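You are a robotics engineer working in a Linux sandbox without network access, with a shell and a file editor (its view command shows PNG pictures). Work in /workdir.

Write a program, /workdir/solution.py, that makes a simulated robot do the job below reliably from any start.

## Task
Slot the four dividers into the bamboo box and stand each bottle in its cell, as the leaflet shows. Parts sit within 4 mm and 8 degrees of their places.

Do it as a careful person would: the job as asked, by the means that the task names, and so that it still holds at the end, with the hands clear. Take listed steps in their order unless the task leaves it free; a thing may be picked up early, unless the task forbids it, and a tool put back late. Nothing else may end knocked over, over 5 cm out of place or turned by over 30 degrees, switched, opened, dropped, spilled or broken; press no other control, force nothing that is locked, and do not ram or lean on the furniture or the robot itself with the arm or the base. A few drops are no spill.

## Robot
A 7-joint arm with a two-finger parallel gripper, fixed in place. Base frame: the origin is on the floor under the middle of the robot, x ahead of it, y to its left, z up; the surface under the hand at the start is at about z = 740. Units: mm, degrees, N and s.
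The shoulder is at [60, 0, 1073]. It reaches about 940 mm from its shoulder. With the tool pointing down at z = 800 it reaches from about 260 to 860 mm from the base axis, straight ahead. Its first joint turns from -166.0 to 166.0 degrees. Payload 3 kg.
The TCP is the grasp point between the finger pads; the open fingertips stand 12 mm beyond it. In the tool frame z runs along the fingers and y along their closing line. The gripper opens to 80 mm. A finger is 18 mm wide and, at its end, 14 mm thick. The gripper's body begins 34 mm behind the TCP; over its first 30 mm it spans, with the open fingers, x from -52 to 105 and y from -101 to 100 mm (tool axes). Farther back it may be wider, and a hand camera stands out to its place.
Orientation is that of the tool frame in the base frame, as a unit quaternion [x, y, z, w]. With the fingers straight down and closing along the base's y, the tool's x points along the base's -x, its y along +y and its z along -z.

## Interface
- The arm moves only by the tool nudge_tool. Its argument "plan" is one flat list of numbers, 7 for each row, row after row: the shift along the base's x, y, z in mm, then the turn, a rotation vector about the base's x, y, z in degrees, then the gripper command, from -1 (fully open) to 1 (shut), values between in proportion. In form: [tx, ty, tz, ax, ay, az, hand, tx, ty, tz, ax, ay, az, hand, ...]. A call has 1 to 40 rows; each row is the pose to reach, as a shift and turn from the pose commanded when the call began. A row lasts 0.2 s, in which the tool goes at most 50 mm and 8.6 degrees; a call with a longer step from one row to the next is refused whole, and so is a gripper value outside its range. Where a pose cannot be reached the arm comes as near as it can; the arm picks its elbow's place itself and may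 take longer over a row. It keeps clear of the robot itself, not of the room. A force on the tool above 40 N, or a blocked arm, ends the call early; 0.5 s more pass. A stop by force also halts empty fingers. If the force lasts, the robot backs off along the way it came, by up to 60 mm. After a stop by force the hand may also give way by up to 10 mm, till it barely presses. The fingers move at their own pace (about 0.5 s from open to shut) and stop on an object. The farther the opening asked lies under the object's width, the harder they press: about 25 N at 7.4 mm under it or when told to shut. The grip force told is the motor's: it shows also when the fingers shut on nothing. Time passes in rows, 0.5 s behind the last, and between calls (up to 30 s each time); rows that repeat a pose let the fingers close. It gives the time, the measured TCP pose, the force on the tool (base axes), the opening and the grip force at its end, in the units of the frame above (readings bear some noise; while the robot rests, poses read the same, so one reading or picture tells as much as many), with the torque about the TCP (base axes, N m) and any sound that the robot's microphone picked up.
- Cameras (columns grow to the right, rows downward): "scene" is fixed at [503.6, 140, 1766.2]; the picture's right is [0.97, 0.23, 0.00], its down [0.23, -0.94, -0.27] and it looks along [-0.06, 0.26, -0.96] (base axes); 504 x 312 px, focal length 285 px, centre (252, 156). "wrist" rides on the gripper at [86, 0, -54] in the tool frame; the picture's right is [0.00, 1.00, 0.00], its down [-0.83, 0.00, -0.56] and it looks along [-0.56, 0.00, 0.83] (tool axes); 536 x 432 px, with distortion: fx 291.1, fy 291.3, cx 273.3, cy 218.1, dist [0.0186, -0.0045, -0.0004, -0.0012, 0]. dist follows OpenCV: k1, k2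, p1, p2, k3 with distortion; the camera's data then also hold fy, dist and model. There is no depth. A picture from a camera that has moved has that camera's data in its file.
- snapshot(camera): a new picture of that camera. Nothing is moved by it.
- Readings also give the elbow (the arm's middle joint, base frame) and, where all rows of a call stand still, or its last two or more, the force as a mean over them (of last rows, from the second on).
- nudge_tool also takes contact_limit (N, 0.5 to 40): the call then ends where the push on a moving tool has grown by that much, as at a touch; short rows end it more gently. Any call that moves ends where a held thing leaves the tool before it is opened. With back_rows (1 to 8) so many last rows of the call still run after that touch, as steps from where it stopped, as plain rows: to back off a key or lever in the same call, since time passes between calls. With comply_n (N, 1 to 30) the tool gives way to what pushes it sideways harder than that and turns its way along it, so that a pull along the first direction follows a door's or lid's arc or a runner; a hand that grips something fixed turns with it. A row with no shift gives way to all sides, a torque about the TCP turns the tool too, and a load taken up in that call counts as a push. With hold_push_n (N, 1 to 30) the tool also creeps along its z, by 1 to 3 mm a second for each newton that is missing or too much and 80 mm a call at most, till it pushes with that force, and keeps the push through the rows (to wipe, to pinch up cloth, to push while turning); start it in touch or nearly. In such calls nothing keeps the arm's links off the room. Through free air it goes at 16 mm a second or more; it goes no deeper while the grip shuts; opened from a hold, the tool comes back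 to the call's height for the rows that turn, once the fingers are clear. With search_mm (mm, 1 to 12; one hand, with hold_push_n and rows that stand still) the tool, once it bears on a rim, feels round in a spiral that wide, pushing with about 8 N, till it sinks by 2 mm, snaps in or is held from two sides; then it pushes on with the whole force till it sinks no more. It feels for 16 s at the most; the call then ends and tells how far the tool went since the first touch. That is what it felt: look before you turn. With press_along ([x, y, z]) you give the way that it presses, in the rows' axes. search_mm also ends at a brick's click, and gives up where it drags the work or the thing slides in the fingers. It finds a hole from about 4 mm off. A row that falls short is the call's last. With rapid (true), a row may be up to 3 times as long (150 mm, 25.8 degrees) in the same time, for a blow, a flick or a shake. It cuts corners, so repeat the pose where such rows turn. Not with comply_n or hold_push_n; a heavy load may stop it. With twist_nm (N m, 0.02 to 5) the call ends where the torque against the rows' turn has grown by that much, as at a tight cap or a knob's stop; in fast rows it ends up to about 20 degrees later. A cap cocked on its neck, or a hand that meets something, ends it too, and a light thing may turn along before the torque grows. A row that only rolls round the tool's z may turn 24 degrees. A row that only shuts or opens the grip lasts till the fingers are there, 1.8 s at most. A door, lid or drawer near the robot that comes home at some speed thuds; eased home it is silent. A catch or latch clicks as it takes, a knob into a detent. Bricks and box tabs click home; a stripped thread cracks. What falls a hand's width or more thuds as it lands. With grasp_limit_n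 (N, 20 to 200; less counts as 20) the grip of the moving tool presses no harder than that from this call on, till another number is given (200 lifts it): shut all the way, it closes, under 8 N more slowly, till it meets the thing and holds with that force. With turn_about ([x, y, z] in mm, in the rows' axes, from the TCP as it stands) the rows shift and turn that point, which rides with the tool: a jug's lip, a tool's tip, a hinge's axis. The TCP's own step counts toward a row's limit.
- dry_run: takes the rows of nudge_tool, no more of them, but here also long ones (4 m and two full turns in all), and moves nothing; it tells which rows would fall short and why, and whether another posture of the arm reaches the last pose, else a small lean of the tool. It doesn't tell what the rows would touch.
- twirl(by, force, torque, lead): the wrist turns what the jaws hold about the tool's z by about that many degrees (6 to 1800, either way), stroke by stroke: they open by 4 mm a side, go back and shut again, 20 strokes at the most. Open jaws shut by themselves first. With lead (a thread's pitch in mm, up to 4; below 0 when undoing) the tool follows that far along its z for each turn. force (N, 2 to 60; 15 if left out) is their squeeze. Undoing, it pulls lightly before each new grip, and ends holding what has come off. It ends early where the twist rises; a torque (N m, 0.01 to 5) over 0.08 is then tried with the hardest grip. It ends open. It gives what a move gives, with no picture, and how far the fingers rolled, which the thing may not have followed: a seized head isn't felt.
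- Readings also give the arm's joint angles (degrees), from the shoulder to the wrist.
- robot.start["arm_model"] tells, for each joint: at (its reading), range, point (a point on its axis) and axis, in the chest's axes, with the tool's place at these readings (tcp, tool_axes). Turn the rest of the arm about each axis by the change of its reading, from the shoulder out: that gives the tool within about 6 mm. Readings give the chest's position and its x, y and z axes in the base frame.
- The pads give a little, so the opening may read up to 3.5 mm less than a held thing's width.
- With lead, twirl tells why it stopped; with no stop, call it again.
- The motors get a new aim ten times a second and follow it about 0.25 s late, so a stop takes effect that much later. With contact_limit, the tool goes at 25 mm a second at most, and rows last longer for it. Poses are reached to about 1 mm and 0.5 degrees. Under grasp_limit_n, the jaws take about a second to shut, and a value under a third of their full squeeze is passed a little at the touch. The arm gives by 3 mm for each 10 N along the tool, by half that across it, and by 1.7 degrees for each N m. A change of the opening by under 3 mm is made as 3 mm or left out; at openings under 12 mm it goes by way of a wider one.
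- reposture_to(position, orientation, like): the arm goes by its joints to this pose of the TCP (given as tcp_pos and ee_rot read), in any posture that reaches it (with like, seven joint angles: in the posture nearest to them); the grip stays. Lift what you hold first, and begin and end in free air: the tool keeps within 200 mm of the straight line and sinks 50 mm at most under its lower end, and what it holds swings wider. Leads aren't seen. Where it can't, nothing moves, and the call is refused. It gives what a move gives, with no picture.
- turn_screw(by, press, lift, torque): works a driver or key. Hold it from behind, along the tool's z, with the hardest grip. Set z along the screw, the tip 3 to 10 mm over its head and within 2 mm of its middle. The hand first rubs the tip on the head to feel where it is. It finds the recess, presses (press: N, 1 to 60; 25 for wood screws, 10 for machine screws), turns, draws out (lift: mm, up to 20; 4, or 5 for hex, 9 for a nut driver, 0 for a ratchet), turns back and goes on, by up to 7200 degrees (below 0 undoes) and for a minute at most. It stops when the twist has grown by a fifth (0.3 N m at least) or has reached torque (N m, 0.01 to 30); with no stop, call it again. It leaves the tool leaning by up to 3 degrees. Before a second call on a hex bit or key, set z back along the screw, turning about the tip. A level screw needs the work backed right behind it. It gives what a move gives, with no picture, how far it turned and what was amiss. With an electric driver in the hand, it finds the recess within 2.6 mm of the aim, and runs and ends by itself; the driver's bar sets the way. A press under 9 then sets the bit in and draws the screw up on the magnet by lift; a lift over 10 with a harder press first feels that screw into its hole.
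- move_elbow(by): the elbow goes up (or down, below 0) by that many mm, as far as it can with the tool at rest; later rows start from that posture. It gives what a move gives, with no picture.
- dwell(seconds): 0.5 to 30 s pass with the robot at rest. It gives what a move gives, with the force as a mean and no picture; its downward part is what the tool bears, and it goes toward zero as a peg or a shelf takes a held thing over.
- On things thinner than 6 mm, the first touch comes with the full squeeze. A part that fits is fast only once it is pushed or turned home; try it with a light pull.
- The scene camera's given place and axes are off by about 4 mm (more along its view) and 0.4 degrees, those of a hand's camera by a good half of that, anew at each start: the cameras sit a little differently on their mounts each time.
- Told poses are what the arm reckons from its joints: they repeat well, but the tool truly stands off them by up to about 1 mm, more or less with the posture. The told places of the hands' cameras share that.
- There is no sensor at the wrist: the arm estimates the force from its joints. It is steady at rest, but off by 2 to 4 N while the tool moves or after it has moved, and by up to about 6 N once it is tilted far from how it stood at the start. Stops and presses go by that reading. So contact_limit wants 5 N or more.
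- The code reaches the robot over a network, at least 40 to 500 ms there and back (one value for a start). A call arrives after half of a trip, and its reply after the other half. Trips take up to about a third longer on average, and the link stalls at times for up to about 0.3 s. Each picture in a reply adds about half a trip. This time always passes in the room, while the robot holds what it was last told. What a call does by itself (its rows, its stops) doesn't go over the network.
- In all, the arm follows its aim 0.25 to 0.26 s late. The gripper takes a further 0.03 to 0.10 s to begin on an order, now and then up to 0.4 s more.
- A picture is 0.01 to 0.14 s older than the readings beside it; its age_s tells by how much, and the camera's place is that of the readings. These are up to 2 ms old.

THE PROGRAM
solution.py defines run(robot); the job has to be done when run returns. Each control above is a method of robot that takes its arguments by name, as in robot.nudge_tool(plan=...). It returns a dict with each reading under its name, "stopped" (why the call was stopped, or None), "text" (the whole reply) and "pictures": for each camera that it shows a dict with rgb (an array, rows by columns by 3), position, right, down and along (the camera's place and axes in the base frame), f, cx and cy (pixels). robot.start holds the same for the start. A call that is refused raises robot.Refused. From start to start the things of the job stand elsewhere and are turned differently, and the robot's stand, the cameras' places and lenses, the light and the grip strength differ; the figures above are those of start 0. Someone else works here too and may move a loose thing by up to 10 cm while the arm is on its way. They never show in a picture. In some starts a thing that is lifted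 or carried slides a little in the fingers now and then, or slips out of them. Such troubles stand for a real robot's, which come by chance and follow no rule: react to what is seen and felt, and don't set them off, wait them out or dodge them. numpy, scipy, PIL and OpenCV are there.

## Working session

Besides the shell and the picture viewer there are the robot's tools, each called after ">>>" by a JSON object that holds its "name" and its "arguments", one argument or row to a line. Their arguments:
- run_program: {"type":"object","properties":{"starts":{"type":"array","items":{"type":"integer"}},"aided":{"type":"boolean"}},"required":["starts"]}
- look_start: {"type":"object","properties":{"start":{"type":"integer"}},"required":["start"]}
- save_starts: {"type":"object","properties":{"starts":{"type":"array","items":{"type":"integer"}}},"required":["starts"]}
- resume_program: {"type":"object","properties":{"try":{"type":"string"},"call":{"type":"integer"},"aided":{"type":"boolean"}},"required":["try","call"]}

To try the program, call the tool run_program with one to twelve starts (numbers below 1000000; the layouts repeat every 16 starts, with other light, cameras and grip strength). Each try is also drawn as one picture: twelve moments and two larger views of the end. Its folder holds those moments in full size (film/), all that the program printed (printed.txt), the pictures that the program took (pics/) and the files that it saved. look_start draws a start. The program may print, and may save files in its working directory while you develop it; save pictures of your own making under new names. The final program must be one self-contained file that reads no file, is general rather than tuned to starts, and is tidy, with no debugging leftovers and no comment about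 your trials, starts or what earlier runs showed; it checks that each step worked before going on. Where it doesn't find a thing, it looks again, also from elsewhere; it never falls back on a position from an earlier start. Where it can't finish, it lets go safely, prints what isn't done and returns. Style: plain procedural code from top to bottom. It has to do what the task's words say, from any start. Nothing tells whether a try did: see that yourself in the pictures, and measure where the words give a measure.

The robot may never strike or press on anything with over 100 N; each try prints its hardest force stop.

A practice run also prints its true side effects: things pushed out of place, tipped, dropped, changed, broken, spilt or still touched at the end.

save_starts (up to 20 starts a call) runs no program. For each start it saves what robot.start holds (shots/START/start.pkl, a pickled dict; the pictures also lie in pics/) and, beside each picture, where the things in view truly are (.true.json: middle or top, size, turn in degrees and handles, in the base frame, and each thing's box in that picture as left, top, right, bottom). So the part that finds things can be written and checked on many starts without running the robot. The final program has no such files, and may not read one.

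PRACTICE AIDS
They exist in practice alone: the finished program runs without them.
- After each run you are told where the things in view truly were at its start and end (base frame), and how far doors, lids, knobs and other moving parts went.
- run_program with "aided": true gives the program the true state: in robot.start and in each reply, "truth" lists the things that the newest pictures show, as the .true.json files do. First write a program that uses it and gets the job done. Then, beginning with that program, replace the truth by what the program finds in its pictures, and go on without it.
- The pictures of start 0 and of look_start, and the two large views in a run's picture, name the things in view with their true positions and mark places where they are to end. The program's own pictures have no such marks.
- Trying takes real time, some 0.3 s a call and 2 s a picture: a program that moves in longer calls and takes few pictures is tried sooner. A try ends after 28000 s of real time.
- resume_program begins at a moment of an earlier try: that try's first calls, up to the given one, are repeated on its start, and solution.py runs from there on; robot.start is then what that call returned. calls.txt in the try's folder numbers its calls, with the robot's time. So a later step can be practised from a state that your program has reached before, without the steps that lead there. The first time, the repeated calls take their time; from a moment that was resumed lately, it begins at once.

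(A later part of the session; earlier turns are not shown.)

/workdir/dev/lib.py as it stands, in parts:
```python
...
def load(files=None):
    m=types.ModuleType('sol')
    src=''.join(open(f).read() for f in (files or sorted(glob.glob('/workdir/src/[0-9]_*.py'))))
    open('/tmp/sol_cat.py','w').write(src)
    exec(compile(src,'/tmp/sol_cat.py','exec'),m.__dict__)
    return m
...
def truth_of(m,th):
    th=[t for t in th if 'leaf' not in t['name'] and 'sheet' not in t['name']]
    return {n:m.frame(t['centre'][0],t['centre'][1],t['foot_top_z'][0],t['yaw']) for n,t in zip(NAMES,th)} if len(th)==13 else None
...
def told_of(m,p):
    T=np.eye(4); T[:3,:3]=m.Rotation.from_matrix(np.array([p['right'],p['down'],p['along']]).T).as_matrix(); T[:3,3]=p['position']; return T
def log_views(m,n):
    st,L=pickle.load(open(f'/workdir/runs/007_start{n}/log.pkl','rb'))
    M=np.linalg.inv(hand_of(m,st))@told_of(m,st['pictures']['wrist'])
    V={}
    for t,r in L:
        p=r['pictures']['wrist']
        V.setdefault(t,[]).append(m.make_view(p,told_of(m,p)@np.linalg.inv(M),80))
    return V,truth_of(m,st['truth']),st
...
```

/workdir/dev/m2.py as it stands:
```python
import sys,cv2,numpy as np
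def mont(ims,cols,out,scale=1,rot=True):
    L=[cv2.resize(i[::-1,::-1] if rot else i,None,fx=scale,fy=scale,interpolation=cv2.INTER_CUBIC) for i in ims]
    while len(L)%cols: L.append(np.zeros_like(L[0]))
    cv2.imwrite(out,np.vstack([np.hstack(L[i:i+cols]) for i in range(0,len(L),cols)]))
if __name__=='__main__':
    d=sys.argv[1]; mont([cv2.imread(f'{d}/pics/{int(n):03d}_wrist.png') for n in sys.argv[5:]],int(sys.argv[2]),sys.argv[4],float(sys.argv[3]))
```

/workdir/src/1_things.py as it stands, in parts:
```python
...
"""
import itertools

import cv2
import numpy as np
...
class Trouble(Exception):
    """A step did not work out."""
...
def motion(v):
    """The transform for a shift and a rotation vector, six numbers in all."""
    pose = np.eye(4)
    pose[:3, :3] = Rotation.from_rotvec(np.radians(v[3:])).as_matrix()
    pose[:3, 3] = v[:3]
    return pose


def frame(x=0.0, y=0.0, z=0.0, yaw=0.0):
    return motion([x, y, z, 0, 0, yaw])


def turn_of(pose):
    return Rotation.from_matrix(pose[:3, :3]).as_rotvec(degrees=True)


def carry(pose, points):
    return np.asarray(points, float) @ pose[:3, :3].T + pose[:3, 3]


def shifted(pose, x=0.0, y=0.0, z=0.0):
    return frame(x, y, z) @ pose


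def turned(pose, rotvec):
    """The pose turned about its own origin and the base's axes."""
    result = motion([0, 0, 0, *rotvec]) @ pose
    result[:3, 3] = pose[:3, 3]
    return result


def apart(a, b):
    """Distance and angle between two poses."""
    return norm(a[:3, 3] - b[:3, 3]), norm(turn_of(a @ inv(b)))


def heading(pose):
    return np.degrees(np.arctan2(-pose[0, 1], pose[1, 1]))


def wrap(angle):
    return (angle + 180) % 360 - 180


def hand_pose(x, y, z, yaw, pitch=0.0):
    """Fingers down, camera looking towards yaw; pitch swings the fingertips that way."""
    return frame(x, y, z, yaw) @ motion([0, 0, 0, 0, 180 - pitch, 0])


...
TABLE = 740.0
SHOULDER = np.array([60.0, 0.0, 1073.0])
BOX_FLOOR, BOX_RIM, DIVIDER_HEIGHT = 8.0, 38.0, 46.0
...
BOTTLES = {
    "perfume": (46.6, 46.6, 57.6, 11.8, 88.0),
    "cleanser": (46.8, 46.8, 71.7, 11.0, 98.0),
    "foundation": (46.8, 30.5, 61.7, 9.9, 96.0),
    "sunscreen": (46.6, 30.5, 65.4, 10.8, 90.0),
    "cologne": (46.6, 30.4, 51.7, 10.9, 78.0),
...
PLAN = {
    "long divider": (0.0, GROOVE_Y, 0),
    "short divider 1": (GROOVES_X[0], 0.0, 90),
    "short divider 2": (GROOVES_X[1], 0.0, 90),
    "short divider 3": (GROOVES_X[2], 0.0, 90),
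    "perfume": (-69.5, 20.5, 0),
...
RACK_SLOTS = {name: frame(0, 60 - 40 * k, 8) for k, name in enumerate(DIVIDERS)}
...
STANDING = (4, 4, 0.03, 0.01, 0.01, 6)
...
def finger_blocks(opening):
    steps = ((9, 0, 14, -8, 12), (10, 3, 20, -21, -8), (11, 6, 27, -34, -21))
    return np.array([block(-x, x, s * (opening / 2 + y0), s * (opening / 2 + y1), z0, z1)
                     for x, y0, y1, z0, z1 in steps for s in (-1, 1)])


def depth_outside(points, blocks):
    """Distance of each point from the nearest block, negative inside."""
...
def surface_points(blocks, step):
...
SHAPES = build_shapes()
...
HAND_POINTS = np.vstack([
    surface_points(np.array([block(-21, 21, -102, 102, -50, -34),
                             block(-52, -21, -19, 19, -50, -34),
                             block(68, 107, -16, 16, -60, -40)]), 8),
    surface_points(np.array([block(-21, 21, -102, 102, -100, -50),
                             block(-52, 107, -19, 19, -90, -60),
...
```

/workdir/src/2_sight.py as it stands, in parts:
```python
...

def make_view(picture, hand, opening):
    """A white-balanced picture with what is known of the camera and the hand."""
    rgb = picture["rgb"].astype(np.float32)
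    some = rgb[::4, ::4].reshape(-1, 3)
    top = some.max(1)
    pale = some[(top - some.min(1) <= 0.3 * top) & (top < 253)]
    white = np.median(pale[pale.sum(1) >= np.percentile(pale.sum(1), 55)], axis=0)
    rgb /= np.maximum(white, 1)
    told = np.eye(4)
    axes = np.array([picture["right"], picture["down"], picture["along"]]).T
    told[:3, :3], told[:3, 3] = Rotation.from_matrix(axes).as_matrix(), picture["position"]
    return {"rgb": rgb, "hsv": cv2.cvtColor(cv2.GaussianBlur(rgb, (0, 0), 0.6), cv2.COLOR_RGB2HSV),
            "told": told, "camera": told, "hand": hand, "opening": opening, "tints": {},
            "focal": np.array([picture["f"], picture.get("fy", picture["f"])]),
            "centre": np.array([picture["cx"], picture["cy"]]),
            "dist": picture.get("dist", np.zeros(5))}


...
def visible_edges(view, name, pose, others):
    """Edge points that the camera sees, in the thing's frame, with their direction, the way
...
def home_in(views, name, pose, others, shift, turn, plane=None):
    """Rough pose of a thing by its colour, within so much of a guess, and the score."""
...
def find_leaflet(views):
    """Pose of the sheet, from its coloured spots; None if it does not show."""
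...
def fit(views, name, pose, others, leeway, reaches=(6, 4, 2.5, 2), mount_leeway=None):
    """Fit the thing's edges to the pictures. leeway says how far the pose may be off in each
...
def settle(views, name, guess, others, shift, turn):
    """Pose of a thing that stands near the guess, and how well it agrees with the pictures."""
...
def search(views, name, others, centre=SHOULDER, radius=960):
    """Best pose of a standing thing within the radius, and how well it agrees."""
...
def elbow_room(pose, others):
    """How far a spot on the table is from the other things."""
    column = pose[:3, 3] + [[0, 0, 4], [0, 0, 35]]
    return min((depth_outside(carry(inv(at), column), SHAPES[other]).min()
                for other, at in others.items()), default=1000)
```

```bash
cd /workdir && cat > src/3_arm.py <<'EOF'


# ---------------------------------------------------------------- the arm

CRUISE = TABLE + 210


def bearing(pose):
    """Distance and direction of a pose from the shoulder, seen from above."""
    x, y = pose[:2, 3] - SHOULDER[:2]
    return np.hypot(x, y), np.degrees(np.arctan2(y, x))


def roll_of(hand):
    """The wrist's roll for a pose; its joint turns freely from about -119 to 209."""
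    return wrap(heading(hand) - bearing(hand)[1] - 45) + 45


def reachable(hand):
    axis = hand[:3, 2]
    arm = hand[:3, 3] - 207 * axis - SHOULDER
    stretch = np.hypot(arm @ axis, norm(np.cross(arm, axis)) - 88)
    return 260 < stretch < (713 if abs(roll_of(hand) - 45) < 164 else 660)


def cruising(hand):
    return shifted(hand, z=max(CRUISE - hand[2, 3], 0))


def gaps(job, hand, opening):
    """The least distance between the hand and each thing near it."""
    points = carry(hand, np.vstack([HAND_POINTS, surface_points(finger_blocks(opening), 5)]))
    result = {"table": points[:, 2].min() - TABLE}
    for name, pose in job.poses.items():
        local, blocks = carry(inv(pose), points), SHAPES[name]
        low, high = (blocks[:, :3] - blocks[:, 3:6]).min(0), (blocks[:, :3] + blocks[:, 3:6]).max(0)
        near = local[((local > low - 20) & (local < high + 20)).all(1)]
        if len(near):
            result[name] = depth_outside(near, blocks).min()
    return result


def drawn_in(job, hand):
    """The pose at cruising height, near enough to the robot for the hand to turn freely."""
    hand = cruising(hand)
    sheet = job.poses.get("leaflet")
    while bearing(hand)[0] > 700 or (
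            sheet is not None and bearing(hand)[0] > 400 and carry(inv(sheet), hand[:3, 3])[1] > -190):
        hand = shifted(hand, *(10 * (SHOULDER[:2] - hand[:2, 3]) / bearing(hand)[0]))
    return hand


def take_reading(job, reading):
    job.reading = reading
    job.hand = frame(*reading["tcp_pos"])
    job.hand[:3, :3] = Rotation.from_quat(reading["ee_rot"]).as_matrix()


def nudge(job, rows, **options):
    plan = [float(value) for row in rows for value in (*row, 1 - job.opening / 40)]
    take_reading(job, job.robot.nudge_tool(plan=plan, **options))


def set_opening(job, opening):
    job.opening = opening
    nudge(job, [np.zeros(6)])


def check_hold(job):
    if job.held and job.reading["width"] < job.held_width - 2.5:
        job.held = None
        raise Trouble("it slipped out of the fingers")


def move(job, target, pace=30, **options):
    """Go straight to the target, by about pace mm a row. False if a touch stopped the move."""
    step = np.array([*(target[:3, 3] - job.hand[:3, 3]), *turn_of(target @ inv(job.hand))])
    count = min(int(max(norm(step[:3]) / pace, norm(step[3:]) / 5.5)) + 1, 40)
    shares = np.arange(1, count + 1) / count
    if not options:
        shares = shares ** 2 * (3 - 2 * shares)
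    nudge(job, np.outer(shares, step), **options)
    dbg('move', np.round(step, 1), 'err', vec(inv(target) @ job.hand), 'F', job.reading['force'], 'w', job.reading['width'], job.reading['stopped'] or '') #dbg
    check_hold(job)
    if job.reading["stopped"] and options:
        return False
    distance, angle = apart(job.hand, target)
    if job.reading["stopped"] or distance > 8 or angle > 5:
        raise Trouble(f"the arm did not get there ({job.reading['stopped'] or 'out of reach'})")
    return True


def rise(job):
    if job.hand[2, 3] < CRUISE - 5:
        move(job, cruising(job.hand))


def travel(job, target):
    """Up, over everything and round within the wrist's range, to a pose at cruising height."""
    rise(job)
    joint = -job.reading["joint angles"][6]
    roll = joint + wrap(roll_of(job.hand) - joint)
    turn = roll_of(target) - roll + wrap(bearing(target)[1] - bearing(job.hand)[1])
    stops = []
    if abs(turn) > 12 or apart(job.hand, target)[0] > 120:
        first, last = drawn_in(job, job.hand), drawn_in(job, target)
        count = int(abs(turn) / 150) + 1
        stops = [first] + [shifted(turned(first, [0, 0, turn * k / count]),
                                   *((last - first)[:3, 3] * k / count)) for k in range(1, count)] + [last]
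    for stop in stops + [target]:
        distance, angle = apart(job.hand, stop)
        if distance > 3 or angle > 1.5:
            move(job, stop)
EOF
cat > src/4_job.py <<'EOF'


# ---------------------------------------------------------------- looking round

def camera_of(picture):
    pose = frame(*picture["position"])
    axes = np.array([picture["right"], picture["down"], picture["along"]]).T
    pose[:3, :3] = Rotation.from_matrix(axes).as_matrix()
    return pose


def look(job):
    picture = job.robot.snapshot(camera="wrist")["pictures"]["wrist"]
    job.hand = camera_of(picture) @ inv(job.told_mount)
    if job.held:
        job.poses[job.held] = job.hand @ job.in_hand
    return make_view(picture, job.hand @ job.mount, job.hand, job.reading["width"])


def without(job, *names):
    return {name: pose for name, pose in job.poses.items() if name not in names}


def set_pose(job, name, pose):
    """Note where a thing is; what stands in the box goes along with it."""
    if name == "box":
        for part in job.placed:
            job.poses[part] = pose @ inv(job.poses["box"]) @ job.poses[part]
    job.poses[name] = pose


def loose_things(job):
    return [name for name in ("box", *BOTTLES) if name not in job.placed and name != job.held]


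def survey(job):
    """Find the things from high up; if one does not show, look again from other places."""
    missing = [name for name in ("leaflet", "rack") if name not in job.poses] + loose_things(job)
    job.poses.update({name: shifted(job.poses[name], z=-1000) for name in missing[1:] if name in BOTTLES and name in job.poses})
    for radius, height, roll, fan in ((400, 390, 0, (-32, 0, 32)), (560, 340, 35, (55, 18, -18, -55)),
                                      (330, 400, -35, (-75, -45, -15, 15, 45, 75))):
        views = []
        for angle in job.ahead + np.array(fan):
            spot = carry(frame(*SHOULDER[:2], TABLE, angle), (radius, 0, height))
            travel(job, hand_pose(*spot, angle + roll, -6))
            views.append(look(job))
        for name in list(missing):
            if name == "leaflet":
                pose = find_leaflet(views)
            else:
                pose, quality = search(views, "full rack" if name == "rack" else name, without(job, name))
                dbg('survey', name, round(quality, 2), err(name, pose)) #dbg
                pose = pose if quality > 0.2 else None
            if pose is not None:
                set_pose(job, name, pose)
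                missing.remove(name)
        if not missing:
            return views
    raise Trouble("cannot find: " + ", ".join(missing))


def calibrate(job):
    """Survey the table, and measure how the camera sits on the hand from views of the box."""
    for _ in range(3):
        views = survey(job)
        box, others = job.poses["box"], without(job, "box")
        close = []
        for roll, pitch in ((-60, 0), (45, -18), (150, 0)):
            hand = hand_pose(*box[:3, 3], bearing(box)[1] + roll, pitch) @ frame(25, 0, -225)
            travel(job, drawn_in(job, hand))
            close.append(look(job))
        box, _ = home_in(close, "box", box, others, 10, 4)
        fits = [fit(views + close, "box", box @ frame(yaw=yaw), others, STANDING, (8, 6, 4, 2.5, 2, 2),
                    (4, 4, 4, 0.4, 0.4, 0.4)) for yaw in (0, 180)]
        box, share, _, change = max(fits, key=lambda f: f[1])
        for view in views + close:
            view["camera"] = view["camera"] @ change
        shares = [fit([view], "box", box, others, STANDING, (2,))[1] for view in close]
        dbg('calibrate', [round(f[1], 2) for f in fits], np.round(shares, 2), vec(change), err('box', box)) #dbg
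        if min(share, *shares) > 0.7:
            job.mount = job.mount @ change
            job.poses["box"] = box
            job.poses["rack"] = fit(views, "full rack", job.poses["rack"], without(job, "rack"), STANDING)[0]
            job.poses.update({name: job.poses["rack"] @ slot for name, slot in RACK_SLOTS.items()})
            for name in BOTTLES:
                job.poses[name] = settle(views, name, job.poses[name], without(job, name), 8, 45)[0]
            return
    raise Trouble("the views of the box do not agree")


def follow_changes(job, view):
    """Note loose things that have been moved. False if one is gone from the picture."""
    complete = True
    for name in loose_things(job):
        old = job.poses[name]
        others = without(job, name, *(job.placed if name == "box" else ()))
        shows = visible_edges(view, name, old, without(job, name))[3].sum() > (120 if name == "box" else 35)
        there = home_in([view], name, old, without(job, name), 5, 4)[1] if shows else 0
        if there > 0.45:
            continue
        pose, quality = search([view], name, others, old[:2, 3], 130)
        if quality > (max(0.25, there) if shows else 0.45):
            if apart(pose, old)[0] > 5: dbg('moved', name, apart(pose, old), round(quality, 2), round(there, 2), err(name, pose)) #dbg
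            set_pose(job, name, pose)
        elif shows and there < 0.15:
            dbg('gone', name, round(quality, 2), round(there, 2)) #dbg
            complete = False
    return complete


# ---------------------------------------------------------------- choosing a grasp

def thickness(name):
    return 2 * BOTTLES[name][3] if name in BOTTLES else 5.0


def seats_of(name):
    """The poses in the box that the leaflet allows."""
    x, y, yaw = PLAN[name]
    return [frame(x, y, BOX_FLOOR, yaw + turn) for turn in ((0, 180) if name in BOTTLES else (0,))]


def grasps_of(name):
    """Poses of the hand in the thing's frame: bottles by the cap, dividers by the top edge,
    clear of the notches and so that the camera sees one end."""
    if name in BOTTLES:
        return [hand_pose(0, 0, BOTTLES[name][4] - 9, yaw, pitch)
                for yaw in range(0, 360, 15) for pitch in (0, 10, -10, 20, -20, 28, -28)]
    spots = ((36, 180), (-25, 0)) if name == "long divider" else ((-24, 180), (20, 0))
    return [hand_pose(x, 0, DIVIDER_HEIGHT - 7, yaw, pitch)
            for x, yaw in spots for pitch in (0, 8, -8, 15, -15, 22, -22, 30, -30)]


def strain(hand):
    """How awkward a pose is for the arm; infinite where it is out of reach."""
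    if not (reachable(hand) and reachable(cruising(hand))):
        return np.inf
    return np.degrees(np.arccos(min(-hand[2, 2], 1))) / 4 + max(abs(roll_of(hand) - 45) - 140, 0) / 5


def choose_grasp(job, name, goals, ignore=()):
    """The best grasp and goal, with the hand clear at both ends; None if there is none."""
    options = []
    for grasp, goal in itertools.product(grasps_of(name), goals):
        ends = job.poses[name] @ grasp, goal @ grasp
        cost = sum(strain(hand) + abs(roll_of(hand) - 45) / 300 for hand in ends)
        options.append((cost, grasp, goal, ends))
    best, lowest = None, np.inf
    for cost, grasp, goal, ends in sorted(options, key=lambda option: option[0]):
        if cost >= lowest:
            break
        room = min(room_for(job, ends[0], thickness(name) + 22, name, *ignore),
                   room_for(job, ends[1], thickness(name) + 9, name, *ignore))
        cost += max(12 - room, 0)
        if room > 3 and cost < lowest:
            best, lowest = (grasp, goal), cost
    return best


def room_for(job, hand, opening, *ignore):
    return min(gap for name, gap in gaps(job, hand, opening).items() if name not in ignore)


def free_spots(job, name):
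    """Clear places amid the things, and so on the table, where a bottle can wait."""
    others = without(job, name)
    hull = cv2.convexHull(np.array([pose[:2, 3] for pose in job.poses.values()] + job.known_table, np.float32))
    spots = [frame(x, y, TABLE) for x in range(-300, 900, 25) for y in range(-800, 800, 25)
             if cv2.pointPolygonTest(hull, (x, y), False) >= 0 and 380 < bearing(frame(x, y))[0] < 740]
    fixed = {other: pose for other, pose in others.items() if other not in BOTTLES}
    spots.sort(key=lambda spot: -min(elbow_room(spot, others), elbow_room(spot, fixed) - 45, 70)
               + apart(spot, job.poses[name])[0] / 100)
    return [turned(spot, [0, 0, yaw]) for spot in spots[:3] if elbow_room(spot, others) > 45
            for yaw in (0, 90, 180, 270)]


# ---------------------------------------------------------------- picking and placing

def measure(job, view, name):
    """Fit a thing that is about to be touched. False if it is not where it was thought to be."""
    others = without(job, name)
    pose, quality = settle([view], name, job.poses[name], others, *((8, 45) if name in BOTTLES else (4, 1.5)))
    dbg('measure', name, round(quality, 2), err(name, pose)) #dbg
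    if quality > 0.2:
        set_pose(job, name, pose)
    return quality > 0.2


def pick(job, name, goals):
    """Take the thing so that it can go to one of the goals, and lift it. Gives that goal."""
    for _ in range(5):
        choice = choose_grasp(job, name, goals())
        if choice is None:
            return None
        grasp, goal = choice
        before = job.poses[name]
        dbg('grasp', name, vec(inv(hand_pose(0, 0, 0, heading(grasp))) @ grasp), round(heading(grasp)), 'rolls', round(roll_of(before @ grasp)), round(roll_of(goal @ grasp))) #dbg
        if job.opening < 80:
            rise(job)
            set_opening(job, 80)
        travel(job, cruising(before @ grasp))
        view = look(job)
        if not (follow_changes(job, view) and measure(job, view, name)):
            survey(job)
            continue
        if apart(job.poses[name], before)[0] > 12 or apart(job.poses[name], before)[1] > 12:
            continue
        if room_for(job, job.poses[name] @ grasp, thickness(name) + 22, name) < 1:
            continue
        job.opening = thickness(name) + 22
        move(job, shifted(job.poses[name] @ grasp, z=42))
        if not measure(job, look(job), name) or apart(job.poses[name], before)[1] > 25:
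            continue
        hand = job.poses[name] @ grasp
        move(job, shifted(hand, z=28))
        if not move(job, hand, pace=5, contact_limit=8):
            continue
        job.in_hand = inv(job.hand) @ job.poses[name]
        set_opening(job, 0)
        dbg('shut', job.reading['width'], job.reading['gripper_force'], job.reading['force']) #dbg
        if not -5 < job.reading["width"] - thickness(name) < 3 or job.reading["width"] < 1:
            set_opening(job, thickness(name) + 22)
            continue
        job.held, job.held_width = name, job.reading["width"]
        move(job, shifted(job.hand, z=30), pace=6)
        rise(job)
        return goal
    raise Trouble("it could not be grasped")


def measure_held(job, view):
    """Find how the held thing sits in the fingers."""
    name = job.held
    others = without(job, name)
    guess = job.poses[name]
    leeway = (1.5, 1.5, 2, 2, 2, 6) if name in BOTTLES else (2, 1, 1, 1, 1, 1)
    pose, share, count, _ = fit([view], name, guess, others, leeway, (9, 6, 4, 2.5, 2))
    if share < 0.6:
        jaws = job.hand @ motion([0, 0, 0, 90, 0, 0])
        guess, _ = home_in([view], name, guess, others, 10, 18, jaws)
        if name in BOTTLES:
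            guess, _ = home_in([view], name, guess, others, 2, 30, guess)
        again = fit([view], name, guess, others, leeway, (9, 6, 4, 2.5, 2))
        pose, share, count, _ = max((pose, share, count, _), again, key=lambda f: f[1])
    dbg('held', name, round(share, 2), count, 'change', vec(inv(job.poses[name]) @ pose), err(name, pose)) #dbg
    job.poses[name], job.in_hand = pose, inv(job.hand) @ pose


def lower(job, goal, heights):
    """Lower the held thing to the goal, steering at each height. True if it got all the way."""
    for height in heights:
        target = shifted(goal, z=height) @ inv(job.in_hand)
        if not move(job, target, pace=2.5, contact_limit=6):
            break
    return (job.hand @ job.in_hand)[2, 3] - goal[2, 3] < 2.5


def place(job, goal_now):
    """Stand the held thing at its goal and let go."""
    name = job.held
    entry = 30 if name == "long divider" else 46
    travel(job, cruising(goal_now() @ inv(job.in_hand)))
    view = look(job)
    measure_held(job, view)
    follow_changes(job, view)
    measure(job, view, "box")
    travel(job, cruising(goal_now() @ inv(job.in_hand)))
    for attempt in range(4):
        move(job, shifted(goal_now(), z=entry + 12) @ inv(job.in_hand), pace=15)
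        view = look(job)
        measure_held(job, view)
        measure(job, view, "box")
        heights = (entry + 4, entry - 4, -3) if name in BOTTLES else (entry + 8, entry + 4, entry + 1, 34, 31, 27, 20, -3)
        if lower(job, goal_now(), [h for h in heights if h < entry + 10]):
            break
        view = look(job) #dbg
    view = look(job) #dbg
    job.poses[name] = job.hand @ job.in_hand
    job.held = None
    set_opening(job, thickness(name) + 9)
    move(job, shifted(job.hand, z=35), pace=10)
    job.opening = 80
    rise(job)


def transfer(job, name, goals):
    """Move a thing to one of the goals; False if no grasp serves."""
    goal = pick(job, name, goals)
    if goal is None:
        return False
    index = int(np.argmin([sum(apart(goal, other)) for other in goals()]))
    place(job, lambda: goals()[index])
    return True


def put_aside(job, name):
    spots = free_spots(job, name)
    if not transfer(job, name, lambda: spots):
        raise Trouble(f"the {name} cannot be put aside")


def put_in(job, name):
    def goals():
        return [job.poses["box"] @ seat for seat in seats_of(name)]

    for _ in range(5):
        if transfer(job, name, goals):
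            job.placed.append(name)
            look(job) #dbg
            return
        movable = [other for other in loose_things(job) if other not in ("box", name)]
        choice = choose_grasp(job, name, goals(), movable)
        if choice is not None:
            near = [gaps(job, pose @ choice[0], thickness(name) + 22) for pose in (job.poses[name], choice[1])]
            put_aside(job, min(movable, key=lambda other: min(g.get(other, 99) for g in near)))
        elif name in BOTTLES:
            put_aside(job, name)
        else:
            break
    raise Trouble(f"no grasp serves for the {name}")


def run(robot):
    job = SimpleNamespace(robot=robot, poses={}, placed=[], held=None, opening=80, known_table=[])
    take_reading(job, robot.start)
    job.mount = job.told_mount = inv(job.hand) @ camera_of(robot.start["pictures"]["wrist"])
    scene = camera_of(robot.start["pictures"]["scene"])
    job.ahead = bearing(scene @ frame(z=(TABLE - scene[2, 3]) / scene[2, 2]))[1]
    try:
        calibrate(job)
        job.known_table = [pose[:2, 3] for pose in job.poses.values()]
        for name in PLAN:
            dbg('=====', name) #dbg
            put_in(job, name)
    except (Trouble, robot.Refused) as trouble:
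        print("Stopped:", trouble)
    print("Not done:", ", ".join(name for name in PLAN if name not in job.placed) or "nothing")
EOF
python3 - <<'EOF'
s=open('/workdir/src/1_things.py').read()
s=s.replace("import itertools\n","import itertools\nfrom types import SimpleNamespace\n")
open('/workdir/src/1_things.py','w').write(s)
s=open('/workdir/src/2_sight.py').read()
s=s.replace("def make_view(picture, hand, opening):","def make_view(picture, camera, hand, opening):")
s=s.replace('''    told = np.eye(4)
    axes = np.array([picture["right"], picture["down"], picture["along"]]).T
    told[:3, :3], told[:3, 3] = Rotation.from_matrix(axes).as_matrix(), picture["position"]
''','')
s=s.replace('''"told": told, "camera": told, "hand"''','''"camera": camera, "hand"''')
open('/workdir/src/2_sight.py','w').write(s)
s=open('/workdir/dev/lib.py').read()
s=s.replace("m.make_view(p,told_of(m,p)@np.linalg.inv(M),80))","{**m.make_view(p,told_of(m,p),told_of(m,p)@np.linalg.inv(M),80),'told':told_of(m,p)})")
s=s.replace("    open('/tmp/sol_cat.py'","    src=''.join(l for l in src.splitlines(True) if not l.rstrip().endswith('#dbg'))\n    open('/tmp/sol_cat.py'")
open('/workdir/dev/lib.py','w').write(s)
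EOF
cat > dev/wrap.py <<'EOF'


# ======== development wrapper
import pickle, time, copy
np.set_printoptions(precision=2, suppress=True, linewidth=220)
G = SimpleNamespace(truth={}, log=[], job=None, lines=[], calls=0, raw=None)
_NAMES = ['box','long divider','short divider 1','short divider 2','short divider 3','perfume','cleanser','foundation','sunscreen','cologne','hair oil','red polish','pink polish']
def vec(p): return np.r_[p[:3, 3], turn_of(p)]
def dbg(*a):
    t = G.job.reading['time'] if G.job else 0
    G.lines.append(' '.join(str(x) for x in ('%.0f c%d p%d' % (t, G.calls, len(G.log) - 1), *a)))
def note_truth(th):
    if not th: return
    G.raw = th
    for t in th:
        cands = [n for n in _NAMES if n.split()[0] in t['name'] or (n.endswith('polish') and 'polish' in t['name'])]
        if not cands: continue
        if len(cands) > 1:
            if all(c in G.truth for c in cands):
                c = np.array(t['centre'])
                def d(n):
                    r = norm(np.array(G.truth[n]['centre']) - c)
                    if G.job and G.job.held == n: r = min(r, norm((G.job.hand @ G.job.in_hand)[:3, 3] + [0, 0, 30] - c))
                    return r
                cands = [min(cands, key=d)]
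            else: cands = [c for c in cands if c not in G.truth]
        G.truth[cands[0]] = t
def err(name, pose):
    t = G.truth.get(name)
    if t is None or pose is None: return ''
    h = BOTTLES[name][4] / 2 if name in BOTTLES else 19 if name == 'box' else 23
    d = frame(yaw=-t['yaw'])[:3, :3] @ (carry(pose, (0, 0, h)) - t['centre'])
    y = wrap(heading(pose) - t['yaw'])
    if name in BOTTLES: y = (y + 90) % 180 - 90
    return 'TRUE d=%s yaw=%.1f tilt=%s/%.1f' % (np.round(d, 1), y, t['tilt'], np.degrees(np.arccos(min(pose[2, 2], 1))))
class Proxy:
    def __init__(s, r): s.r = r; s.start = r.start; s.Refused = r.Refused
    def __getattr__(s, k):
        f = getattr(s.r, k)
        def g(**kw):
            G.calls += 1
            out = f(**kw)
            if k == 'snapshot':
                note_truth(out.get('truth')); G.pic = out['pictures'][kw['camera']]
            elif out.get('stopped') or 'thud' in out.get('text', '') or 'sound' in out.get('text', '').lower(): dbg('TEXT', out['text'][:300].replace('\n', ' | '))
            return out
        return g
_look, _take, _run = look, take_reading, run
def take_reading(job, reading):
    G.job = job; _take(job, reading)
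def look(job):
    v = _look(job)
    pic = dict(G.pic); pic['rgb'] = cv2.imencode('.png', pic['rgb'])[1]
    G.log.append(dict(pic=pic, camera=v['camera'], hand=v['hand'], opening=v['opening'], poses=dict(job.poses), held=job.held, placed=list(job.placed), truth=dict(G.truth), calls=G.calls))
    return v
def run(robot):
    t0 = time.process_time()
    note_truth(robot.start.get('truth'))
    try: _run(Proxy(robot))
    except Exception:
        import traceback; print(traceback.format_exc()[-1500:])
    open('dbg.txt', 'w').write('\n'.join(G.lines) + '\n')
    pickle.dump(G.log, open('log.pkl', 'wb'))
    print('cpu %.0f, time %.0f, calls %d, pictures %d' % (time.process_time() - t0, G.job.reading['time'], G.calls, len(G.log)))
EOF
cat > dev/build.py <<'EOF'
import glob,sys
src=''.join(open(f).read() for f in sorted(glob.glob('/workdir/src/[0-9]_*.py')))
if 'final' in sys.argv: src=''.join(l for l in src.splitlines(True) if not l.rstrip().endswith('#dbg'))
else:
    src+=open('/workdir/dev/wrap.py').read()
    for f in sys.argv[1:]: src+=open(f).read()
compile(src,'solution.py','exec')
open('/workdir/solution.py','w').write(src)
print(len(src.splitlines()),'lines')
EOF
python3 dev/build.py
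cat > dev/t7.py <<'EOF'
from lib import *
from types import SimpleNamespace
m=load()
LT={0:(608,741,-45),1:(663,747,-36),3:(550,713,-44),4:(621,712,-42),5:(541,783,-42),7:(512,810,-57),9:(699,769,-37),10:(589,698,-48),11:(798,246,-80),12:(623,647,-50),13:(435,805,-52),14:(681,710,-44),15:(624,678,-41)}
import json
for n in range(16):
    th=json.load(open(glob.glob(f'/workdir/shots/{n}/pics/*scene*.true.json')[0]))['things']
    T=truth_of(m,th)
    if T is None: print(n,'incomplete',len(th)); continue
    T['rack']=T['long divider']@np.linalg.inv(m.RACK_SLOTS['long divider'])
    if n in LT and n: T['leaflet']=m.frame(*LT[n][:2],740,LT[n][2])@m.frame(0,-96.5,0)@m.SHEET
    job=SimpleNamespace(poses=T,placed=[],held=None,known_table=[p[:2,3] for p in T.values()])
    out=[];t0=time.time()
    for name in m.PLAN:
        goals=[T['box']@s for s in m.seats_of(name)]
        c=m.choose_grasp(job,name,goals); tag=''
        if c is None:
            c=m.choose_grasp(job,name,goals,[o for o in m.loose_things(job) if o not in('box',name)]); tag='BLOCK'
        if c is None: out.append(name[:4]+':NONE'); T[name]=goals[0]
        else:
            g,goal=c
            room=min(m.room_for(job,T[name]@g,m.thickness(name)+22,name),m.room_for(job,goal@g,m.thickness(name)+9,name))
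            out.append('%s%s:p%.0f r%.0f/%.0f c%.0f'%(tag,name[:4],np.degrees(np.arcsin(-g[2,0])),m.roll_of(T[name]@g),m.roll_of(goal@g),room)); T[name]=goal
        job.placed.append(name)
    print(n,' '.join(out),'%.0fs'%(time.time()-t0))
EOF
cd dev; python3 t7.py
```

```text
1045 lines
0 long:p0 r66/89 c4 shor:p0 r60/170 c4 shor:p0 r58/177 c4 shor:p0 r-120/1 c12 perf:p0 r34/48 c67 clea:p0 r42/84 c77 foun:p10 r-24/89 c15 suns:p0 r59/78 c13 colo:p0 r26/-13 c11 hair:p0 r98/173 c13 red :p0 r31/-1 c8 pink:p0 r125/34 c4 1s
1 long:p0 r71/172 c4 shor:p0 r65/-98 c4 shor:p0 r64/-97 c4 shor:p0 r-114/80 c12 perf:p0 r74/17 c30 clea:p0 r51/33 c20 foun:p0 r101/-11 c17 suns:p0 r49/5 c13 colo:p0 r12/82 c11 hair:p0 r101/-97 c13 red :p0 r129/84 c8 pink:p20 r-19/114 c4 1s
2 long:p0 r60/-110 c4 shor:p0 r54/-13 c4 shor:p0 r52/-18 c4 shor:p0 r-127/158 c12 perf:p0 r66/34 c67 clea:p10 r66/14 c13 foun:p0 r120/69 c17 suns:p0 r131/51 c13 colo:p0 r-19/-11 c11 hair:p0 r-30/-15 c13 red :p0 r16/-19 c8 pink:p0 r76/8 c4 1s
3 long:p0 r57/223 c4 shor:p0 r51/-40 c4 shor:p0 r49/-44 c4 shor:p0 r-130/129 c12 perf:p0 r10/64 c17 clea:p0 r41/59 c27 foun:p0 r34/41 c17 suns:p0 r93/38 c18 colo:p0 r118/-37 c11 hair:p0 r40/-42 c13 red :p0 r49/134 c8 pink:p0 r60/102 c4 1s
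4 long:p0 r62/42 c4 shor:p0 r57/127 c4 shor:p0 r55/130 c4 shor:p0 r-124/-45 c12 perf:p0 r48/38 c67 clea:p0 r48/41 c77 foun:p20 r18/44 c15 suns:p0 r112/32 c13 colo:p0 r6/125 c11 hair:p0 r10/128 c13 red :p0 r51/131 c8 pink:p0 r34/-17 c4 1s
5 long:p0 r62/9 c4 shor:p0 r57/97 c4 shor:p0 r55/97 c4 shor:p0 r-124/-78 c12 perf:p0 r9/55 c34 clea:p0 r70/41 c22 foun:p0 r-28/27 c9 suns:p0 r-11/28 c13 colo:p0 r83/96 c11 hair:p0 r111/97 c13 red :p0 r12/97 c8 pink:p0 r101/68 c4 1s
6 long:p0 r66/190 c4 shor:p0 r60/-77 c4 shor:p0 r58/-79 c4 shor:p0 r-120/97 c12 perf:p0 r47/54 c67 clea:p0 r82/38 c22 foun:p0 r10/8 c17 suns:p0 r55/22 c13 colo:p0 r97/104 c11 hair:p0 r31/-78 c13 red :p0 r34/102 c8 pink:p0 r112/71 c4 1s
7 long:p0 r56/46 c4 shor:p-22 r-127/-47 c4 shor:p0 r49/134 c4 shor:p0 r-131/-40 c12 perf:p20 r-3/56 c19 clea:p0 r3/60 c27 foun:p0 r133/48 c17 suns:p0 r2/51 c18 colo:p0 r69/128 c11 hair:p0 r-13/131 c11 red :p0 r-45/135 c8 pink:p0 r61/108 c4 1s
8 long:p0 r64/-41 c4 shor:p0 r58/53 c4 shor:p0 r56/49 c4 shor:p0 r54/46 c4 perf:p0 r46/29 c67 clea:p0 r-13/71 c12 foun:p0 r59/-38 c17 suns:p0 r15/-27 c13 colo:p0 r115/55 c11 hair:p0 r5/51 c13 red :p0 r2/47 c8 pink:p0 r26/73 c4 1s
9 long:p8 r72/178 c4 shor:p0 r67/-90 c4 shor:p0 r66/-90 c4 shor:p0 r-112/86 c12 perf:p0 r27/101 c67 clea:p0 r62/-4 c77 foun:p0 r106/-4 c17 suns:p-10 r114/161 c11 colo:p0 r51/90 c11 hair:p0 r23/-90 c13 red :p0 r91/90 c8 pink:NONE 1s
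10 BLOCKlong:p0 r59/-129 c-9 shor:p0 r54/-32 c4 shor:p0 r52/-37 c4 shor:p0 r-128/138 c12 perf:NONE clea:p0 r19/98 c20 foun:p0 r18/49 c17 suns:p0 r0/61 c13 colo:p0 r77/-30 c11 hair:p0 r-2/-34 c13 red :p0 r-44/-38 c8 pink:p0 r83/109 c4 1s
11 long:p0 r41/-122 c4 shor:p0 r36/-25 c4 shor:p0 r34/-30 c4 shor:p0 r213/145 c12 perf:p10 r105/21 c22 clea:p0 r64/16 c20 foun:p0 r-5/57 c17 suns:p0 r96/39 c13 colo:p0 r96/-23 c11 hair:p10 r109/-27 c12 red :p-20 r38/-16 c7 pink:p0 r44/116 c4 1s
12 long:p0 r64/115 c5 shor:p0 r58/198 c4 shor:p0 r56/204 c4 shor:p0 r-123/26 c12 perf:p0 r38/45 c67 clea:p0 r45/35 c12 foun:p0 r52/114 c17 suns:p0 r44/117 c18 colo:p0 r8/16 c11 hair:p0 r23/21 c11 red :p0 r-4/26 c8 pink:p0 r75/-1 c4 1s
13 long:p0 r46/31 c4 shor:p-15 r223/-61 c4 shor:p0 r38/118 c4 shor:p0 r218/-55 c12 perf:p0 r11/58 c20 clea:p0 r50/46 c27 foun:p0 r60/34 c17 suns:p0 r47/36 c18 colo:p0 r84/114 c11 hair:p0 r122/116 c13 red :p0 r48/119 c8 pink:p0 r52/-29 c4 1s
14 long:p15 r61/-98 c4 shor:NONE shor:p0 r54/-6 c4 shor:p0 r-125/170 c12 perf:p0 r11/46 c67 clea:p10 r37/116 c22 foun:p0 r-43/82 c17 suns:p0 r72/93 c11 colo:p0 r1/1 c11 hair:p10 r-17/-4 c12 red :p0 r126/-8 c8 pink:p0 r89/19 c4 1s
15 long:p0 r62/192 c4 shor:p0 r57/-75 c4 shor:p0 r55/-76 c4 shor:p0 r-124/99 c12 perf:p0 r94/26 c41 clea:p0 r1/55 c20 foun:p20 r-46/39 c8 suns:p0 r-40/24 c13 colo:p0 r-26/106 c11 hair:p0 r17/-75 c13 red :p0 r30/104 c8 pink:p0 r127/73 c4 1s
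```

```bash
cd /workdir && python3 - <<'EOF'
s=open('src/4_job.py').read()
a=s.index('def grasps_of'); b=s.index('def strain')
s=s[:a]+'''def grasps_of(name):
    """Poses of the hand in the thing's frame, each with a cost. Bottles go by the cap, dividers
    by the top edge, clear of the notches and best so that the camera looks down on one end."""
    if name in BOTTLES:
        return [(hand_pose(0, 0, BOTTLES[name][4] - 9, yaw, pitch), 0)
                for yaw in range(0, 360, 15) for pitch in (0, 10, -10, 20, -20, 28, -28)]
    spots = ((36, 180, 0), (-23, 0, 0)) if name == "long divider" else (
        (-25, 180, 0), (9, 180, 1.5), (25, 180, 4), (9, 0, 0))
    return [(hand_pose(x, 0, DIVIDER_HEIGHT - 7, yaw, pitch), cost)
            for x, yaw, cost in spots for pitch in (0, 8, -8, 15, -15, 22, -22, 30, -30)]


'''+s[b:]
s=s.replace('''    for grasp, goal in itertools.product(grasps_of(name), goals):''','''    for (grasp, cost), goal in itertools.product(grasps_of(name), goals):''')
s=s.replace('''        cost = sum(strain(hand)''','''        cost += sum(strain(hand)''')
s=s.replace("cost += max(12 - room, 0)","cost += max((12 if name in BOTTLES else 5.5) - room, 0)")
s=s.replace("thickness(name) + 9","max(thickness(name) + 7, 14)")
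open('src/4_job.py','w').write(s)
EOF
python3 dev/build.py; cd dev; python3 t7.py | cut -c1-110
```

```text
1046 lines
0 long:p0 r66/89 c4 shor:p0 r60/170 c5 shor:p0 r58/177 c4 shor:p0 r56/181 c5 perf:p0 r34/48 c67 clea:p0 r42/84
1 long:p0 r71/172 c4 shor:p0 r65/-98 c4 shor:p0 r64/-97 c4 shor:p0 r62/-96 c3 perf:p0 r74/17 c30 clea:p0 r51/3
2 long:p0 r60/-110 c4 shor:p0 r54/-13 c4 shor:p0 r52/-18 c4 shor:p0 r50/-21 c5 perf:p0 r66/34 c67 clea:p10 r66
3 long:p0 r57/223 c4 shor:p0 r51/-40 c4 shor:p0 r49/-44 c4 shor:p0 r47/-47 c5 perf:p0 r10/64 c17 clea:p0 r41/5
4 long:p0 r62/42 c4 shor:p0 r57/127 c4 shor:p0 r55/130 c4 shor:p0 r53/132 c5 perf:p0 r48/38 c67 clea:p0 r48/41
5 long:p0 r62/9 c4 shor:p0 r57/97 c4 shor:p0 r55/97 c4 shor:p0 r53/98 c5 perf:p0 r9/55 c34 clea:p0 r70/41 c22 
6 long:p0 r66/190 c4 shor:p0 r60/-77 c4 shor:p0 r58/-78 c4 shor:p0 r56/-79 c5 perf:p0 r47/54 c67 clea:p0 r82/3
7 long:p0 r56/46 c4 shor:p0 r52/132 c4 shor:p0 r49/133 c4 shor:p0 r47/137 c5 perf:p20 r-3/56 c19 clea:p0 r3/60
8 long:p0 r64/-41 c4 shor:p0 r58/53 c4 shor:p0 r56/49 c4 shor:p0 r54/46 c5 perf:p0 r46/29 c67 clea:p0 r-13/71 
9 long:p8 r72/178 c4 shor:p0 r67/-90 c4 shor:p0 r66/-90 c4 shor:p0 r64/-90 c5 perf:p0 r27/101 c67 clea:p0 r62/
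10 BLOCKlong:p0 r59/-129 c-9 shor:p0 r53/-32 c4 shor:p0 r52/-37 c4 shor:p0 r50/-40 c5 perf:NONE clea:p0 r19/98
11 long:p0 r41/-122 c4 shor:p0 r36/-25 c4 shor:p0 r34/-30 c4 shor:p0 r31/-33 c5 perf:p10 r105/21 c22 clea:p0 r
12 long:p0 r64/115 c5 shor:p0 r58/198 c4 shor:p0 r56/204 c4 shor:p0 r54/207 c5 perf:p0 r38/45 c67 clea:p0 r45/
13 long:p0 r46/31 c4 shor:p8 r40/115 c3 shor:p0 r38/118 c4 shor:p0 r36/120 c5 perf:p0 r11/58 c20 clea:p0 r50/4
14 long:p15 r61/-98 c4 shor:p0 r58/-1 c4 shor:p0 r54/-6 c4 shor:p0 r52/-9 c5 perf:p0 r11/46 c67 clea:p10 r37/1
15 long:p0 r62/192 c4 shor:p0 r57/-75 c4 shor:p0 r55/-76 c4 shor:p0 r53/-77 c5 perf:p0 r94/26 c41 clea:p0 r1/5
```

>>> {"name": "run_program", "arguments": {
  "starts": [4],
  "aided": true
}}

```text
start 4: the program ran to its end; ended at 157 s after 123 calls; force stops 0; side effects: none; picture: runs/008_start4/film.png
truly, at the start (base frame, mm): bamboo box middle [411.0, 551.0, 759.0], turned -82.0 degrees; long divider middle [255.0, 735.0, 771.0], turned -45.0 degrees; short divider middle [226.0, 707.0, 771.0], turned -45.0 degrees; short divider middle [198.0, 679.0, 771.0], turned -45.0 degrees; short divider middle [170.0, 651.0, 771.0], turned -45.0 degrees; perfume bottle middle [593.0, 388.0, 784.0], turned 84.0 degrees; cleanser bottle middle [503.0, 265.0, 789.0], turned -101.0 degrees; foundation bottle middle [779.0, 446.0, 788.0], turned 140.0 degrees; sunscreen bottle middle [361.0, 296.0, 785.0], turned 82.0 degrees; cologne bottle middle [591.0, 481.0, 779.0], turned 138.0 degrees; hair oil bottle middle [703.0, 297.0, 782.0], turned 125.0 degrees; nail polish bottle middle [659.0, 447.0, 780.0], turned -2.0 degrees; nail polish bottle middle [619.0, 90.0, 780.0], turned 103.0 degrees
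truly, at the end (base frame, mm): bamboo box middle [411.0, 552.0, 759.0], turned -82.0 degrees; long divider middle [404.0, 549.0, 786.0], turned -82.0 degrees; short divider middle [403.0, 592.0, 794.0], turned 6.0 degrees; short divider middle [198.0, 679.0, 771.0], turned -45.0 degrees; short divider middle [170.0, 651.0, 771.0], turned -45.0 degrees; perfume bottle middle [593.0, 388.0, 784.0], turned 84.0 degrees; cleanser bottle middle [503.0, 265.0, 789.0], turned -101.0 degrees; foundation bottle middle [779.0, 446.0, 788.0], turned 140.0 degrees; sunscreen bottle middle [361.0, 296.0, 785.0], turned 82.0 degrees; cologne bottle middle [591.0, 481.0, 779.0], turned 138.0 degrees; hair oil bottle middle [703.0, 297.0, 782.0], turned 125.0 degrees; nail polish bottle middle [659.0, 447.0, 780.0], turned -2.0 degrees; nail polish bottle middle [619.0, 90.0, 780.0], turned 103.0 degrees; leaflet middle [621.0, 712.0, 873.0], turned -42.0 degrees
Stopped: no grasp serves for the short divider 2
Not done: short divider 2, short divider 3, perfume, cleanser, foundation, sunscreen, cologne, hair oil, red polish, pink polish
cpu 16, time 157, calls 123, pictures 32
```

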